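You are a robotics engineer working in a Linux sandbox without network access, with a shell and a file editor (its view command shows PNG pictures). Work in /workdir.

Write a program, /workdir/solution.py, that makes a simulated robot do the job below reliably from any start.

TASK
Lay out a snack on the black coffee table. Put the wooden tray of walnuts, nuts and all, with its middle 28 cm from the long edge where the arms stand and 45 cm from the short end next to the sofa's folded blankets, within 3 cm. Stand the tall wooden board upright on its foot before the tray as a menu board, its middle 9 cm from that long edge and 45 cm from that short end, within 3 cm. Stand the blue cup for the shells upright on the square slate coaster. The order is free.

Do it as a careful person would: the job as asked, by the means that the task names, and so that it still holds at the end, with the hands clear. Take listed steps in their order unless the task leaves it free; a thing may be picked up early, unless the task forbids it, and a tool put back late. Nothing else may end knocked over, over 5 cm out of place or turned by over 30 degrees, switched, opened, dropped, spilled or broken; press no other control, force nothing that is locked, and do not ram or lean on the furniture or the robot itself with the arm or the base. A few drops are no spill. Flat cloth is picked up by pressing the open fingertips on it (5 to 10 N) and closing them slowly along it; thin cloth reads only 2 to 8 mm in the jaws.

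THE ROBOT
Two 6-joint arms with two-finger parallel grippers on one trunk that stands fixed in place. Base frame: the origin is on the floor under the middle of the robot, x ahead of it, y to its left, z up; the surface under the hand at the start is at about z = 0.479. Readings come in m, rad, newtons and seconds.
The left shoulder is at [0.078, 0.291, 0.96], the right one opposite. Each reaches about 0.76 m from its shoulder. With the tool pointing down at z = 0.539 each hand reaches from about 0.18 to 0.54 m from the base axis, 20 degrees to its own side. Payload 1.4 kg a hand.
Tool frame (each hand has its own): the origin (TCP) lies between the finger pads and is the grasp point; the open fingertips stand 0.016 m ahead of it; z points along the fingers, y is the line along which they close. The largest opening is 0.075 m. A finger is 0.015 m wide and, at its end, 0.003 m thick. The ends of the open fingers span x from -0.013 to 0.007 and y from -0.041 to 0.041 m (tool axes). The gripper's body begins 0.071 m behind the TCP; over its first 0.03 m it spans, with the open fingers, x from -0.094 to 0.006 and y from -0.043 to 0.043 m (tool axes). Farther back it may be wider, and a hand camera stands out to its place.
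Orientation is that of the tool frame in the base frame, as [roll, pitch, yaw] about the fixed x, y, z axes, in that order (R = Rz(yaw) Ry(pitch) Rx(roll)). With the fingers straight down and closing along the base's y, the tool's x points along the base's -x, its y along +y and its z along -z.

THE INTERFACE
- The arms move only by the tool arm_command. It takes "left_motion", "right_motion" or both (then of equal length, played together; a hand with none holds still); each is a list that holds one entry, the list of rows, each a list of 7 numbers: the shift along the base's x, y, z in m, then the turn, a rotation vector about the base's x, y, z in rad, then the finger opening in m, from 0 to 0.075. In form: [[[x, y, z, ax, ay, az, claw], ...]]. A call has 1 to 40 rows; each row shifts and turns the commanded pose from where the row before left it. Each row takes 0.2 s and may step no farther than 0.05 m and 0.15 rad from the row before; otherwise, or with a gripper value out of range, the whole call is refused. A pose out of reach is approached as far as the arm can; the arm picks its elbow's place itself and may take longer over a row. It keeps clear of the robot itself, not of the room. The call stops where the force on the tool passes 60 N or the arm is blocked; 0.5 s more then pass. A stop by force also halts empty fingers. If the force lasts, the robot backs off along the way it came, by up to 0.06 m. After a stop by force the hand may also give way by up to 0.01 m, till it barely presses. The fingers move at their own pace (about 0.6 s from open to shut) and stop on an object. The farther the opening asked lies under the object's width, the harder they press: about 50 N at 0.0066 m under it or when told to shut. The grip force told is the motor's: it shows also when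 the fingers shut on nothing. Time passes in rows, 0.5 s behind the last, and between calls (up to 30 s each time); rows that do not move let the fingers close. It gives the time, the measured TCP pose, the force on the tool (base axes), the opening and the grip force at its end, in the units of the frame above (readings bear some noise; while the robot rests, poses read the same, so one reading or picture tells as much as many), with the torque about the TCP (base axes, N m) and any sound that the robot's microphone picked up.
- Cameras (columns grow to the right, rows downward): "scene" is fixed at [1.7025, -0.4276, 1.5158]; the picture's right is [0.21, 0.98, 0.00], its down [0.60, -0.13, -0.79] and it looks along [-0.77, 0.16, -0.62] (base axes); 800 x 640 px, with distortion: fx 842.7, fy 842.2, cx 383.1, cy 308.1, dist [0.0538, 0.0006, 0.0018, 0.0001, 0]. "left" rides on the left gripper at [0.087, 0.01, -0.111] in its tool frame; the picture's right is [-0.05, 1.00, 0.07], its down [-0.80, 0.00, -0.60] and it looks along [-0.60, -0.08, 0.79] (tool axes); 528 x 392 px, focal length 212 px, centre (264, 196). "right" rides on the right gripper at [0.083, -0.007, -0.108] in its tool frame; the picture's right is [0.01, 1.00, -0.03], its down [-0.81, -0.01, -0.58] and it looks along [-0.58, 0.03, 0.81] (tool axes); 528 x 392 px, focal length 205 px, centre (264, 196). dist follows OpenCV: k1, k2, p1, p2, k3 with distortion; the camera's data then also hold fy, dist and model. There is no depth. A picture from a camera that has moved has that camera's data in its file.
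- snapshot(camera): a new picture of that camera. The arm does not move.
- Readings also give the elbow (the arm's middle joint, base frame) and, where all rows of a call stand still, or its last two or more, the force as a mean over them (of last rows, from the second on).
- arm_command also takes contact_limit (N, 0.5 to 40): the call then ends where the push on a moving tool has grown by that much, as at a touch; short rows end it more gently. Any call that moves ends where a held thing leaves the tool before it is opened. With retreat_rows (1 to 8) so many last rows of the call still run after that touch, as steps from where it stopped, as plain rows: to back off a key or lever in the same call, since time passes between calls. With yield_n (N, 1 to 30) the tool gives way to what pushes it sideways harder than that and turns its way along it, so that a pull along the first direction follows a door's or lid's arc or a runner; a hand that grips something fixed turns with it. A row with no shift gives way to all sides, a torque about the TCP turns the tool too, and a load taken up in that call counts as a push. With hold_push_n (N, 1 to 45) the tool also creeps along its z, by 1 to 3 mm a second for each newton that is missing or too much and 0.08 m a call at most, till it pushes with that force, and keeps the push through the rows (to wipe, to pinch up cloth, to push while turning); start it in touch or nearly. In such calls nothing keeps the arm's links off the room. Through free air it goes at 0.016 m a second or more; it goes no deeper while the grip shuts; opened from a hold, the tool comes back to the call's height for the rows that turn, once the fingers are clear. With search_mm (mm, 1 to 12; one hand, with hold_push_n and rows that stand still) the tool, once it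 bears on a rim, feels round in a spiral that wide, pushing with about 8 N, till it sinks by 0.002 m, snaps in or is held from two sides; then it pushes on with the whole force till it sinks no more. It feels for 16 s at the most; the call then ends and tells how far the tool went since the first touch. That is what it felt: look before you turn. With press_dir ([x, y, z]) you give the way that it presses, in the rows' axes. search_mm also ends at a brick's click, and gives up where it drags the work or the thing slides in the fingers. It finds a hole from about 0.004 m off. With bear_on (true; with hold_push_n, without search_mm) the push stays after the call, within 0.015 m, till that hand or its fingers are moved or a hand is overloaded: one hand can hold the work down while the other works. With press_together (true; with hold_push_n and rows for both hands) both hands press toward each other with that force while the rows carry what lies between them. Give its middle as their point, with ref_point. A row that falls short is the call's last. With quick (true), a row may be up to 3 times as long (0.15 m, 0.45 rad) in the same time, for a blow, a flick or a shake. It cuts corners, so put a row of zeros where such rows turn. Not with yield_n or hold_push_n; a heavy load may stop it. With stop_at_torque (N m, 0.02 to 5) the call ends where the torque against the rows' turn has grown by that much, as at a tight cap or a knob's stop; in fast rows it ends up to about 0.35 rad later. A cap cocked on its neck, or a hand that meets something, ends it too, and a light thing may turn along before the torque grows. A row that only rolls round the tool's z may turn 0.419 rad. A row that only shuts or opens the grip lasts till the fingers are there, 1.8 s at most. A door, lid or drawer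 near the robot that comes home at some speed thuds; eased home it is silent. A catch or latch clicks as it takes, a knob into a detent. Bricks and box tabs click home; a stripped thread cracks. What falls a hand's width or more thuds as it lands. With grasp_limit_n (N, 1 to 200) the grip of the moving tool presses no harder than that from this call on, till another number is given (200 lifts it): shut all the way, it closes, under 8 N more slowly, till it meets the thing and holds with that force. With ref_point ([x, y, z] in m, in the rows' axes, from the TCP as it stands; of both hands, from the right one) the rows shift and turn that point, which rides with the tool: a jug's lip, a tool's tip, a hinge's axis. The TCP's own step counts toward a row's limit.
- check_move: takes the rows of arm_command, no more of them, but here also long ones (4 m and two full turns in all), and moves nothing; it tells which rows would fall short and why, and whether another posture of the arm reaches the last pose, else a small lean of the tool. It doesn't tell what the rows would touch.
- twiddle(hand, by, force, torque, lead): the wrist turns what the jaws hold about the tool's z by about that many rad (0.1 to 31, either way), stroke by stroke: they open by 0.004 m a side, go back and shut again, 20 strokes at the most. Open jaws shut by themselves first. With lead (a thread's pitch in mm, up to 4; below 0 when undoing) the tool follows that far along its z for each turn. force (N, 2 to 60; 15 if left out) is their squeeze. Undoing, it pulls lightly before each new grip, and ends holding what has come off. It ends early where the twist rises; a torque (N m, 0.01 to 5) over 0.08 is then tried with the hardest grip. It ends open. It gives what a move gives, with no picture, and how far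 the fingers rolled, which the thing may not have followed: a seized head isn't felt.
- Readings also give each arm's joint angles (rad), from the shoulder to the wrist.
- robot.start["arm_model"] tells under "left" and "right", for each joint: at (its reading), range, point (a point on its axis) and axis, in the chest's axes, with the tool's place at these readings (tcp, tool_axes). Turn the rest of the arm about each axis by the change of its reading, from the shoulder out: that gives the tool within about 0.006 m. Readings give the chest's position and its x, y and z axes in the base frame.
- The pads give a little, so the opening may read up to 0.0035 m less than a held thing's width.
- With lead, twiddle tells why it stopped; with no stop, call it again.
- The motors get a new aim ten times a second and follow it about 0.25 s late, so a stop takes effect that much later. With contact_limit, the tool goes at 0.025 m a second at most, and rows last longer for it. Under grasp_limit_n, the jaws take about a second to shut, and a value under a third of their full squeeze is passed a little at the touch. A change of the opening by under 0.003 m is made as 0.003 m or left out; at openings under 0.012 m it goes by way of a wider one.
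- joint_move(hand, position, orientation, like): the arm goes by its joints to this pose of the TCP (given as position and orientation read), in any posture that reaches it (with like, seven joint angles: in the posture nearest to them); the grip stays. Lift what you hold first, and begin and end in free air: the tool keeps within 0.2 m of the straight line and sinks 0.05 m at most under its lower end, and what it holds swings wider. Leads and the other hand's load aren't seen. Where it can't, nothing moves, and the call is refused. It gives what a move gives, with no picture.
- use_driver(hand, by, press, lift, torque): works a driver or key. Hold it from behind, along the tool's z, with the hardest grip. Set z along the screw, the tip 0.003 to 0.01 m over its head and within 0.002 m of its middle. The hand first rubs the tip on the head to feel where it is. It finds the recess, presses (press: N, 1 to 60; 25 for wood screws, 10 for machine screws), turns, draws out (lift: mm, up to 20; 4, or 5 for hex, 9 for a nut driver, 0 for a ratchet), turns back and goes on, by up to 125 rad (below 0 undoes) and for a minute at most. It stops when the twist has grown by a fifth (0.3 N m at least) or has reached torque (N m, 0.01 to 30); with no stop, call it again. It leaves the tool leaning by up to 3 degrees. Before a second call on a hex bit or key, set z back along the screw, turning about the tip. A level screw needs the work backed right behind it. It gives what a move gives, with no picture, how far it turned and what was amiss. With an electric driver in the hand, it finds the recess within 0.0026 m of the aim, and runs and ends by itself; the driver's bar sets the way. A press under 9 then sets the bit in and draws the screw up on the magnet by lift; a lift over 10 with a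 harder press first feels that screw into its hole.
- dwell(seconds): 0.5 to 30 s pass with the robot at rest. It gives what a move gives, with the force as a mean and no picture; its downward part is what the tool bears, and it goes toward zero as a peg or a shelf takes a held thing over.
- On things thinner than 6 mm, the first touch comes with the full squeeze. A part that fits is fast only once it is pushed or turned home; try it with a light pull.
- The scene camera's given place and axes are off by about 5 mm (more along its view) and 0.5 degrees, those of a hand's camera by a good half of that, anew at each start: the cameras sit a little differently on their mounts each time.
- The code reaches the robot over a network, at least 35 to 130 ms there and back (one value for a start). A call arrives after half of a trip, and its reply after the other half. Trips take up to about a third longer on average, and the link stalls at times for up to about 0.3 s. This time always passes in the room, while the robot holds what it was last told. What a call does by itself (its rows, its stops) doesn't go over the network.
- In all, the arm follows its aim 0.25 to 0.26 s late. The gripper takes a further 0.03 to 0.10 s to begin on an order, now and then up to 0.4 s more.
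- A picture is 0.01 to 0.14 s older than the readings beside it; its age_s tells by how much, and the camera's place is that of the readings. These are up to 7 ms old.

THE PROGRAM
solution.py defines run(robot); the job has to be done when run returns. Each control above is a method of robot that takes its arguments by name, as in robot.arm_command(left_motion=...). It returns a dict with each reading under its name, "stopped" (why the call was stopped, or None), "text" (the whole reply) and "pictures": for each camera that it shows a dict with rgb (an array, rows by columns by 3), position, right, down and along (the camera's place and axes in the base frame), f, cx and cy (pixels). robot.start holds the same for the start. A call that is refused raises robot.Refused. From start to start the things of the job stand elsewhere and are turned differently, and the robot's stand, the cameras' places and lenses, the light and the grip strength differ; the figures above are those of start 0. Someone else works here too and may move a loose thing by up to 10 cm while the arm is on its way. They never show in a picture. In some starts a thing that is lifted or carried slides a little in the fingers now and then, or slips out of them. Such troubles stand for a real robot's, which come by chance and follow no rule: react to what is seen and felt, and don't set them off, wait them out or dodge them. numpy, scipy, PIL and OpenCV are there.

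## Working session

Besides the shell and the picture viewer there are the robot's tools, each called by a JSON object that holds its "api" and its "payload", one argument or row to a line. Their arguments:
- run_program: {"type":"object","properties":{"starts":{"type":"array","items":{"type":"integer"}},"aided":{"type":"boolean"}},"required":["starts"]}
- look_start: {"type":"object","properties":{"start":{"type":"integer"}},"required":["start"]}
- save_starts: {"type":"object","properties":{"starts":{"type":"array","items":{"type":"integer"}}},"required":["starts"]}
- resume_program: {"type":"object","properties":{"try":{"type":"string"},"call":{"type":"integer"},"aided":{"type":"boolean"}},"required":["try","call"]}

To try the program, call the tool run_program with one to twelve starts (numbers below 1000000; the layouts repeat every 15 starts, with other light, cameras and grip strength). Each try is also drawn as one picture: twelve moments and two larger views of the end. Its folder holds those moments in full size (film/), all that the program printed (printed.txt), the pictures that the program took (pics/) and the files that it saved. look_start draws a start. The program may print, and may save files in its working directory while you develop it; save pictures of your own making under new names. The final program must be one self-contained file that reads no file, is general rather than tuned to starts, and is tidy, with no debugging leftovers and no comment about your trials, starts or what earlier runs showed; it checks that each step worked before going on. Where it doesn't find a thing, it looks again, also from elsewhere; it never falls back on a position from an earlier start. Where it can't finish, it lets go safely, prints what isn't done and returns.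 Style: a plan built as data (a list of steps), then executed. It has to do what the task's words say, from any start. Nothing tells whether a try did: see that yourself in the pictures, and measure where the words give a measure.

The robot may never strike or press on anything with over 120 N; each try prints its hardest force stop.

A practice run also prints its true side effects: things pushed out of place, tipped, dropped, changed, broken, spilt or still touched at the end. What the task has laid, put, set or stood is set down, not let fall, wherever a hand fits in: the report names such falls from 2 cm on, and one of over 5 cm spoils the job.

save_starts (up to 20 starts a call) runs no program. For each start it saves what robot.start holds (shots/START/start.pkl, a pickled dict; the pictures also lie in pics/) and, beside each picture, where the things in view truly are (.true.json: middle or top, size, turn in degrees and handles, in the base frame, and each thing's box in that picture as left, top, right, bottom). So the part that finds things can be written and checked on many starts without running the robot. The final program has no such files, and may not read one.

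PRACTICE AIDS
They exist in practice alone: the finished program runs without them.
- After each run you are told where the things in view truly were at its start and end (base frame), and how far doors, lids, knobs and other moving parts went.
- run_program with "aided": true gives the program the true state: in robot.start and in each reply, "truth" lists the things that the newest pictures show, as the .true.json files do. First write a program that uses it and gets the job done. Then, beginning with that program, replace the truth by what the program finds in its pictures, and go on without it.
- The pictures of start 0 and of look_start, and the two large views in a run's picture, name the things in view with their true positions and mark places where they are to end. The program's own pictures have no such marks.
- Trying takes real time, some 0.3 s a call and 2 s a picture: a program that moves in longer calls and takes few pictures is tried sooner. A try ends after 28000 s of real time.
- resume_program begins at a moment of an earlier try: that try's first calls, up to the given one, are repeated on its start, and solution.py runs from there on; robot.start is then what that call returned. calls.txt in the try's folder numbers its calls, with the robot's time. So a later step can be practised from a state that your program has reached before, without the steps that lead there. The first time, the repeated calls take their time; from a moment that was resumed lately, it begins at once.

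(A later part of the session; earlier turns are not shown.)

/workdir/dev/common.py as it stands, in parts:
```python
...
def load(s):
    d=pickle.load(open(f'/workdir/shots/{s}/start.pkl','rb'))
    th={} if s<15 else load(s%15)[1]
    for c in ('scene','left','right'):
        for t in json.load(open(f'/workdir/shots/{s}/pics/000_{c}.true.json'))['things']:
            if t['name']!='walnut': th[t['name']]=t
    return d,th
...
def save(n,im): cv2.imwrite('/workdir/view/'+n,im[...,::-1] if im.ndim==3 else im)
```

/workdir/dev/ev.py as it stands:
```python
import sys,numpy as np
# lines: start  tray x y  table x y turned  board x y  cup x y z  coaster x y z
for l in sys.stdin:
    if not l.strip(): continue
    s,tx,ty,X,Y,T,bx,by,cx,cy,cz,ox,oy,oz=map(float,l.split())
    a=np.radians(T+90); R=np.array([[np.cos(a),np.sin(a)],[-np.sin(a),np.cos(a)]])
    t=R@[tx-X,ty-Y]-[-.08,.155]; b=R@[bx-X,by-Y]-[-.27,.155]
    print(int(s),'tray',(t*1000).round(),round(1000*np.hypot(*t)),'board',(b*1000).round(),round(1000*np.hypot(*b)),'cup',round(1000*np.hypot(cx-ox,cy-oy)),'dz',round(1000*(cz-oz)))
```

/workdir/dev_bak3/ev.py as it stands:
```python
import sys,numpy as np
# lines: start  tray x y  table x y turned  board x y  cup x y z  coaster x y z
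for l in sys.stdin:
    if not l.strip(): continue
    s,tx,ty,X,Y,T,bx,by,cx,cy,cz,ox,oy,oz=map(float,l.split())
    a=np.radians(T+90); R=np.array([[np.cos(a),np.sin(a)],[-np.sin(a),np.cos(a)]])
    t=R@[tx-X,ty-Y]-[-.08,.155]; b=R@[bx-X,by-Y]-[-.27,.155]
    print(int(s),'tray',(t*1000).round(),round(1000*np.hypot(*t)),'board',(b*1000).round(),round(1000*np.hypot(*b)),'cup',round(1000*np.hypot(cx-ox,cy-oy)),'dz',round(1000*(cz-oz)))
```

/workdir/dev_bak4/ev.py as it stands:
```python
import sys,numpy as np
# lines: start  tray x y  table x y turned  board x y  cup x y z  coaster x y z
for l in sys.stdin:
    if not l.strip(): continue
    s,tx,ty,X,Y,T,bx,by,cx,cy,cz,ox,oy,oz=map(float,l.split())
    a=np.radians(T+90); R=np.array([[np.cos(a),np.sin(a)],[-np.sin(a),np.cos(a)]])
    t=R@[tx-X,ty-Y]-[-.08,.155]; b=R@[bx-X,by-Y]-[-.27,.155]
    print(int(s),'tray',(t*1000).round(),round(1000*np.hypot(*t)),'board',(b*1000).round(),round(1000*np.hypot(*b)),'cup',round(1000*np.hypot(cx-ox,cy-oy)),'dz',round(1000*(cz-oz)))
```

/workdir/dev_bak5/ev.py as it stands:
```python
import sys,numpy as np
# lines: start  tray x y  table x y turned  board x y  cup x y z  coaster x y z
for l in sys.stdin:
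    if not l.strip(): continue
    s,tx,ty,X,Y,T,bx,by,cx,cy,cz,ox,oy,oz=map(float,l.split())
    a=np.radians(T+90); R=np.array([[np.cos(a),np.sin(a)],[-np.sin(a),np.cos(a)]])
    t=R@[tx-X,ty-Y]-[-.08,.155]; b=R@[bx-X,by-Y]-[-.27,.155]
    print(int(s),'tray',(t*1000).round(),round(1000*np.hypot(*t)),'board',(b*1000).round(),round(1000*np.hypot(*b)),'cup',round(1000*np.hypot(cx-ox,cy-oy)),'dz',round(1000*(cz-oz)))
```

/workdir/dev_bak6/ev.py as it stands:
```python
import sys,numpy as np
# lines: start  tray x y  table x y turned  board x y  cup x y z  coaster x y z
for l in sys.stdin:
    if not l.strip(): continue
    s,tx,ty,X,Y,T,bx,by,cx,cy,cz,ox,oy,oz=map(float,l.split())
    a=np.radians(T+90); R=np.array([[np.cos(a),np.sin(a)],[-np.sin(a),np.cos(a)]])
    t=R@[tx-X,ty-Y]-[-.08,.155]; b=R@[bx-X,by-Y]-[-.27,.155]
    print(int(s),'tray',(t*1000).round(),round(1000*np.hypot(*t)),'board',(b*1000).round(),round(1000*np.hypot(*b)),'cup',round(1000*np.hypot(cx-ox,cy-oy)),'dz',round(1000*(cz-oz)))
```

```bash
cd /workdir && md5sum solution.py runs/034_start215/solution.py && python3 dev/ev.py <<'EOF'
215 .492 .117 .59 -.032 -84 .305 .095 .376 -.179 .524 .376 -.18 .479
216 .512 .035 .583 -.125 -89 .31 .023 .332 -.203 .535 .334 -.202 .489
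217 .496 .067 .571 -.095 -92 .308 .064 .311 -.155 .534 .31 -.158 .487
218 .552 .132 .65 -.016 -84 .365 .104 .425 -.089 .532 .427 -.089 .486
219 .505 .034 .592 -.12 -87 .313 .02 .374 -.164 .534 .373 -.164 .488
220 .515 .105 .598 -.041 -88 .325 .096 .339 -.091 .52 .337 -.092 .473
221 .507 .115 .599 -.036 -88 .324 .11 .39 -.143 .532 .391 -.143 .485
222 .589 .068 .668 -.093 -95 .412 .083 .469 -.135 .526 .469 -.135 .48
223 .526 .031 .604 -.127 -92 .345 .029 .327 -.182 .536 .328 -.182 .489
224 .571 .069 .655 -.089 -92 .386 .075 .439 -.154 .538 .436 -.155 .493
225 .518 .063 .596 -.096 -90 .328 .055 .35 -.15 .53 .351 -.152 .482
240 .515 .06 .596 -.096 -90 .327 .054 .352 -.152 .53 .351 -.152 .482
EOF
python3 - <<'EOF'
import glob,json,numpy as np
from PIL import Image,ImageDraw
T={215:(.492,.117),216:(.512,.035),217:(.496,.067),218:(.552,.132),219:(.505,.034),220:(.515,.105),221:(.507,.115),222:(.589,.068),223:(.526,.031),224:(.571,.069),225:(.518,.063),240:(.515,.06)}
M=Image.new('RGB',(4*440,3*440))
for i,(s,(x,y)) in enumerate(T.items()):
    f=sorted(glob.glob(f'runs/034_start{s}/pics/*_scene.png'))[-1]
    j=json.load(open(sorted(glob.glob(f'runs/034_start{s}/pics/*_scene.json'))[0]))
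    d=np.array([x-.08,y-.05,.6])-j['position']; z=d@j['along']; F=j.get('f',j.get('fx'))
    u,v=j['cx']+F*(d@j['right'])/z,j['cy']+F*(d@j['down'])/z; r=.27*F/z
    im=Image.open(f).convert('RGB').crop((int(u-r),int(v-r),int(u+r),int(v+r))).resize((440,440),Image.LANCZOS)
    ImageDraw.Draw(im).text((4,4),str(s),fill=(0,255,0)); M.paste(im,(i%4*440,i//4*440))
M.save('view/ends.png')
EOF
```

```text
74c0139e7b383ea065f8b9aeb371a577  solution.py
74c0139e7b383ea065f8b9aeb371a577  runs/034_start215/solution.py
215 tray [-2.  3.] 4 board [-0.  1.] 1 cup 1 dz 45
216 tray [12.  6.] 13 board [-0. -2.] 2 cup 2 dz 46
217 tray [-1.  4.] 4 board [ 2. -5.] 6 cup 3 dz 47
218 tray [-2.  2.] 3 board [-1. -6.] 6 cup 2 dz 46
219 tray [1. 3.] 4 board [-1. -1.] 1 cup 1 dz 46
220 tray [ 2. -6.] 7 board [ 2. -9.] 9 cup 2 dz 47
221 tray [-7. -1.] 7 board [0. 1.] 1 cup 1 dz 47
222 tray [-13.  -1.] 13 board [-0. -2.] 2 cup 0 dz 46
223 tray [-3.  0.] 3 board [ 6. -8.] 10 cup 1 dz 47
224 tray [-9. -0.] 9 board [-5. -0.] 5 cup 3 dz 45
225 tray [2. 4.] 4 board [ 2. -4.] 4 cup 2 dz 48
240 tray [-1.  1.] 1 board [ 1. -5.] 5 cup 1 dz 48
```

View /workdir/view/ends.png

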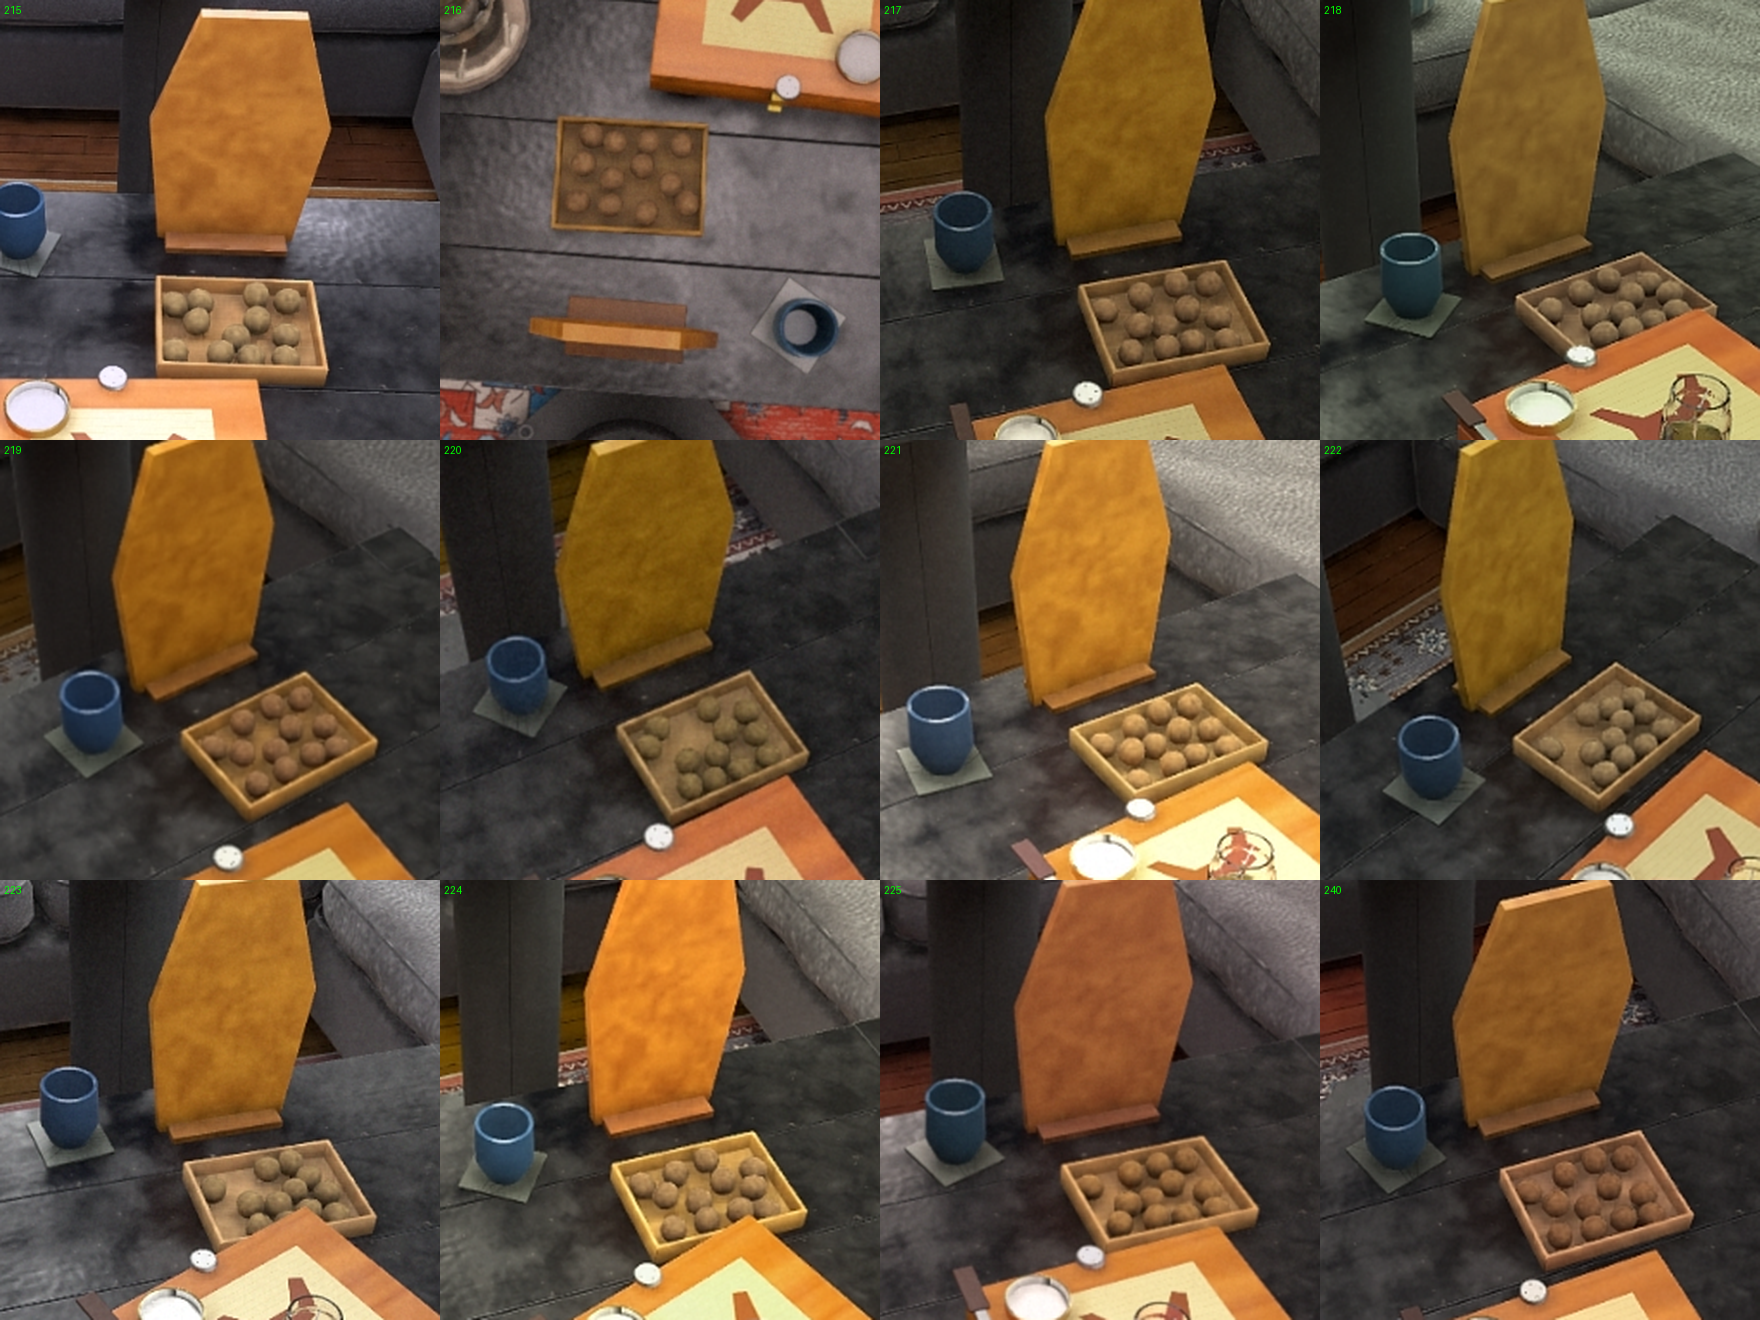

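{"api": "run_program", "payload": {
  "starts": [226,227,228,229]
}}

```text
start 226: the program ran to its end; ended at 238 s after 175 calls; force stops 0; side effects: none; picture: runs/035_start226/film.png
truly, at the start (base frame, m): nut tray middle [0.559, -0.25, 0.499], turned -93.0 degrees; coffee table top top [0.613, -0.157, 0.484], turned -93.0 degrees; bread board on its foot middle [0.472, 0.23, 0.655], turned -3.0 degrees; stoneware cup middle [0.311, -0.367, 0.527], turned 43.0 degrees; slate coaster middle [0.355, -0.204, 0.487], turned 38.0 degrees; walnut middle [0.516, -0.226, 0.505], turned -53.0 degrees; walnut middle [0.514, -0.27, 0.505], turned -13.0 degrees; walnut middle [0.518, -0.181, 0.506], turned -93.0 degrees; walnut middle [0.512, -0.314, 0.506], turned 27.0 degrees; walnut middle [0.56, -0.228, 0.505], turned 107.0 degrees; walnut middle [0.559, -0.272, 0.506], turned 147.0 degrees; walnut middle [0.562, -0.183, 0.506], turned 67.0 degrees; walnut middle [0.556, -0.315, 0.505], turned -173.0 degrees; walnut middle [0.604, -0.23, 0.505], turned -93.0 degrees; walnut middle [0.602, -0.274, 0.506], turned -53.0 degrees; walnut middle [0.606, -0.186, 0.505], turned -133.0 degrees
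truly, at the end (base frame, m): nut tray middle [0.541, 0.006, 0.499], turned -92.0 degrees; coffee table top top [0.613, -0.157, 0.484], turned -93.0 degrees; bread board on its foot middle [0.347, 0.01, 0.655], turned -93.0 degrees; stoneware cup middle [0.353, -0.204, 0.533], turned 41.0 degrees; slate coaster middle [0.355, -0.204, 0.487], turned 38.0 degrees
truly, parts that move: keepsake box hasp turns from 0 (shut) to 100 (open) degrees: -0 at the start, -0 to -0 on the way, -0 at the end
tray: done, 7 mm from its mark
cup: done, 4 mm from its mark
board: done, 13 mm from its mark

start 227: the program ran to its end; ended at 256 s after 175 calls; force stops 0; side effects: none; picture: runs/035_start227/film.png
truly, at the start (base frame, m): nut tray middle [0.552, -0.24, 0.496], turned -94.0 degrees; coffee table top top [0.608, -0.148, 0.481], turned -94.0 degrees; bread board on its foot middle [0.462, 0.278, 0.661], turned -4.0 degrees; stoneware cup middle [0.314, -0.293, 0.524], turned -147.0 degrees; slate coaster middle [0.383, -0.158, 0.484], turned 65.0 degrees; walnut middle [0.505, -0.303, 0.503], turned 26.0 degrees; walnut middle [0.507, -0.259, 0.502], turned -14.0 degrees; walnut middle [0.51, -0.215, 0.502], turned -54.0 degrees; walnut middle [0.548, -0.305, 0.502], turned -174.0 degrees; walnut middle [0.552, -0.262, 0.503], turned 146.0 degrees; walnut middle [0.512, -0.171, 0.503], turned -94.0 degrees; walnut middle [0.553, -0.218, 0.502], turned 106.0 degrees; key fob middle [0.678, -0.292, 0.568], turned -94.0 degrees; walnut middle [0.556, -0.173, 0.503], turned 66.0 degrees; walnut middle [0.591, -0.308, 0.502], turned -14.0 degrees; walnut middle [0.595, -0.265, 0.503], turned -54.0 degrees
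truly, at the end (base frame, m): nut tray middle [0.544, 0.015, 0.496], turned -93.0 degrees; coffee table top top [0.608, -0.148, 0.481], turned -94.0 degrees; bread board on its foot middle [0.344, 0.021, 0.661], turned -93.0 degrees; stoneware cup middle [0.382, -0.156, 0.529], turned -153.0 degrees; slate coaster middle [0.385, -0.157, 0.484], turned 64.0 degrees
truly, parts that move: keepsake box hasp turns from 0 (shut) to 100 (open) degrees: -0 at the start, -0 to -0 on the way, -0 at the end
cup: the cup is not under the hand; looking again
tray: done, 10 mm from its mark
cup: done, 4 mm from its mark
board: done, 3 mm from its mark

start 228: the program ran to its end; ended at 246 s after 173 calls; force stops 0; side effects: none; picture: runs/035_start228/film.png
truly, at the start (base frame, m): nut tray middle [0.551, -0.244, 0.503], turned -94.0 degrees; coffee table top top [0.608, -0.152, 0.488], turned -94.0 degrees; bread board on its foot middle [0.539, 0.315, 0.66], turned -4.0 degrees; stoneware cup middle [0.375, -0.387, 0.53], turned 173.0 degrees; slate coaster middle [0.293, -0.218, 0.49], turned -75.0 degrees; walnut middle [0.506, -0.262, 0.509], turned -14.0 degrees; walnut middle [0.509, -0.218, 0.509], turned -54.0 degrees; walnut middle [0.503, -0.306, 0.509], turned 26.0 degrees; walnut middle [0.513, -0.174, 0.51], turned -94.0 degrees; walnut middle [0.551, -0.266, 0.509], turned 146.0 degrees; walnut middle [0.553, -0.222, 0.509], turned 106.0 degrees; walnut middle [0.546, -0.309, 0.509], turned -174.0 degrees; walnut middle [0.556, -0.177, 0.51], turned 66.0 degrees; walnut middle [0.594, -0.269, 0.51], turned -54.0 degrees; walnut middle [0.597, -0.225, 0.509], turned -94.0 degrees; key fob middle [0.683, -0.289, 0.57],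 turned -94.0 degrees
truly, at the end (base frame, m): nut tray middle [0.542, 0.009, 0.503], turned -93.0 degrees; coffee table top top [0.608, -0.152, 0.488], turned -94.0 degrees; bread board on its foot middle [0.351, 0.019, 0.66], turned -94.0 degrees; stoneware cup middle [0.291, -0.218, 0.536], turned 180.0 degrees; slate coaster middle [0.293, -0.218, 0.49], turned -75.0 degrees
truly, parts that move: keepsake box hasp turns from 0 (shut) to 100 (open) degrees: -0 at the start, -0 to -0 on the way, -0 at the end
cup: the cup is not under the hand; looking again
tray: done, 3 mm from its mark
cup: done, 2 mm from its mark
board: done, 3 mm from its mark

start 229: the program ran to its end; ended at 281 s after 174 calls; force stops 0; side effects: none; picture: runs/035_start229/film.png
truly, at the start (base frame, m): nut tray middle [0.564, -0.304, 0.496], turned -96.0 degrees; coffee table top top [0.624, -0.215, 0.481], turned -96.0 degrees; bread board on its foot middle [0.536, 0.162, 0.66], turned -6.0 degrees; stoneware cup middle [0.311, -0.349, 0.523], turned -79.0 degrees; slate coaster middle [0.369, -0.241, 0.484], turned 91.0 degrees; walnut middle [0.522, -0.277, 0.502], turned -56.0 degrees; walnut middle [0.527, -0.233, 0.503], turned -96.0 degrees; walnut middle [0.517, -0.321, 0.503], turned -16.0 degrees; walnut middle [0.513, -0.365, 0.503], turned 24.0 degrees; walnut middle [0.566, -0.282, 0.503], turned 104.0 degrees; walnut middle [0.571, -0.238, 0.503], turned 64.0 degrees; walnut middle [0.562, -0.326, 0.503], turned 144.0 degrees; walnut middle [0.556, -0.369, 0.502], turned -176.0 degrees; walnut middle [0.61, -0.287, 0.503], turned -96.0 degrees; watch middle [0.687, -0.218, 0.566], turned -96.0 degrees; walnut middle [0.615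, -0.243, 0.503], turned -136.0 degrees
truly, at the end (base frame, m): nut tray middle [0.563, -0.051, 0.496], turned -96.0 degrees; coffee table top top [0.624, -0.215, 0.481], turned -96.0 degrees; bread board on its foot middle [0.374, -0.036, 0.66], turned -96.0 degrees; stoneware cup middle [0.371, -0.242, 0.528], turned -77.0 degrees; slate coaster middle [0.369, -0.241, 0.484], turned 91.0 degrees
truly, parts that move: keepsake box hasp turns from 0 (shut) to 100 (open) degrees: -0 at the start, -0 to -0 on the way, -0 at the end
cup: the cup is not under the hand; looking again
tray: done, 2 mm from its mark
cup: done, 3 mm from its mark
board: done, 8 mm from its mark
```

```bash
cd /workdir && md5sum solution.py runs/035_start229/solution.py && python3 dev/ev.py <<'EOF'
226 .541 .006 .613 -.157 -93 .347 .01 .353 -.204 .533 .355 -.204 .487
227 .544 .015 .608 -.148 -94 .344 .021 .382 -.156 .529 .385 -.157 .484
228 .542 .009 .608 -.152 -94 .351 .019 .291 -.218 .536 .293 -.218 .49
229 .563 -.051 .624 -.215 -96 .374 -.036 .371 -.242 .528 .369 -.241 .484
EOF
grep -H "looking again" runs/03[45]_*/printed.txt | cut -c1-130
python3 - <<'EOF'
import glob,json,numpy as np
from PIL import Image,ImageDraw
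T={226:(.541,.006),227:(.544,.015),228:(.542,.009),229:(.563,-.051)}
M=Image.new('RGB',(4*440,440))
for i,(s,(x,y)) in enumerate(T.items()):
    f=sorted(glob.glob(f'runs/035_start{s}/pics/*_scene.png'))[-1]
    j=json.load(open(sorted(glob.glob(f'runs/035_start{s}/pics/*_scene.json'))[0]))
    d=np.array([x-.08,y-.05,.6])-j['position']; z=d@j['along']; F=j.get('f',j.get('fx'))
    u,v=j['cx']+F*(d@j['right'])/z,j['cy']+F*(d@j['down'])/z; r=.27*F/z
    im=Image.open(f).convert('RGB').crop((int(u-r),int(v-r),int(u+r),int(v+r))).resize((440,440),Image.LANCZOS)
    ImageDraw.Draw(im).text((4,4),str(s),fill=(0,255,0)); M.paste(im,(i*440,0))
M.save('view/ends.png')
EOF
```

```text
74c0139e7b383ea065f8b9aeb371a577  solution.py
74c0139e7b383ea065f8b9aeb371a577  runs/035_start229/solution.py
226 tray [-0.  4.] 4 board [-4. -2.] 5 cup 2 dz 46
227 tray [5. 3.] 6 board [-5. -5.] 7 cup 3 dz 45
228 tray [3. 1.] 3 board [ 2. -2.] 3 cup 2 dz 46
229 tray [2. 2.] 3 board [ 3. -3.] 4 cup 2 dz 44
runs/034_start215/printed.txt:cup: the cup is not under the hand; looking again
runs/034_start217/printed.txt:cup: the cup is not under the hand; looking again
runs/034_start218/printed.txt:tray: the left arm stopped in row 4 (left hand): the held thing left the tool; the commanded pose is
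runs/034_start220/printed.txt:tray: the right arm stopped in row 4 (right hand): the held thing left the tool; the commanded pose 
runs/034_start222/printed.txt:board: the board has slid in the fingers; looking again
runs/034_start223/printed.txt:tray: the right arm stopped in row 5 (right hand): the held thing left the tool; the commanded pose 
runs/034_start223/printed.txt:tray: the right arm stopped in row 4 (right hand): the held thing left the tool; the commanded pose 
runs/034_start224/printed.txt:cup: the cup is not under the hand; looking again
runs/034_start224/printed.txt:board: the left arm stopped in row 4 (left hand): the held thing left the tool; the commanded pose i
runs/035_start227/printed.txt:cup: the cup is not under the hand; looking again
runs/035_start228/printed.txt:cup: the cup is not under the hand; looking again
runs/035_start229/printed.txt:cup: the cup is not under the hand; looking again
```

View /workdir/view/ends.png

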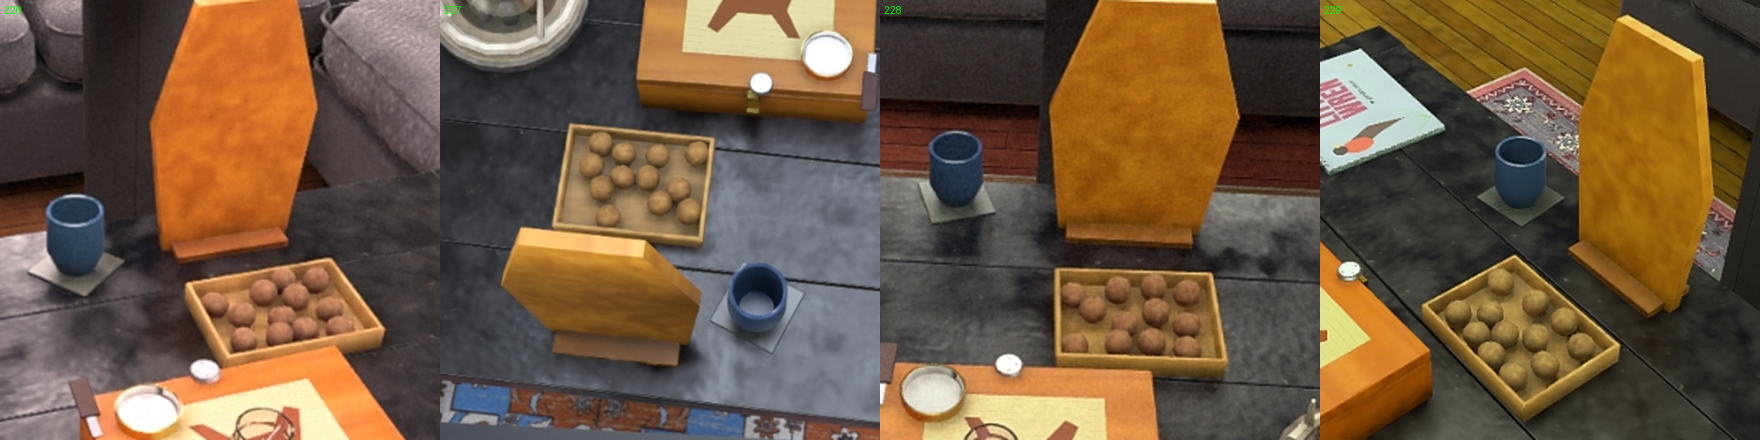

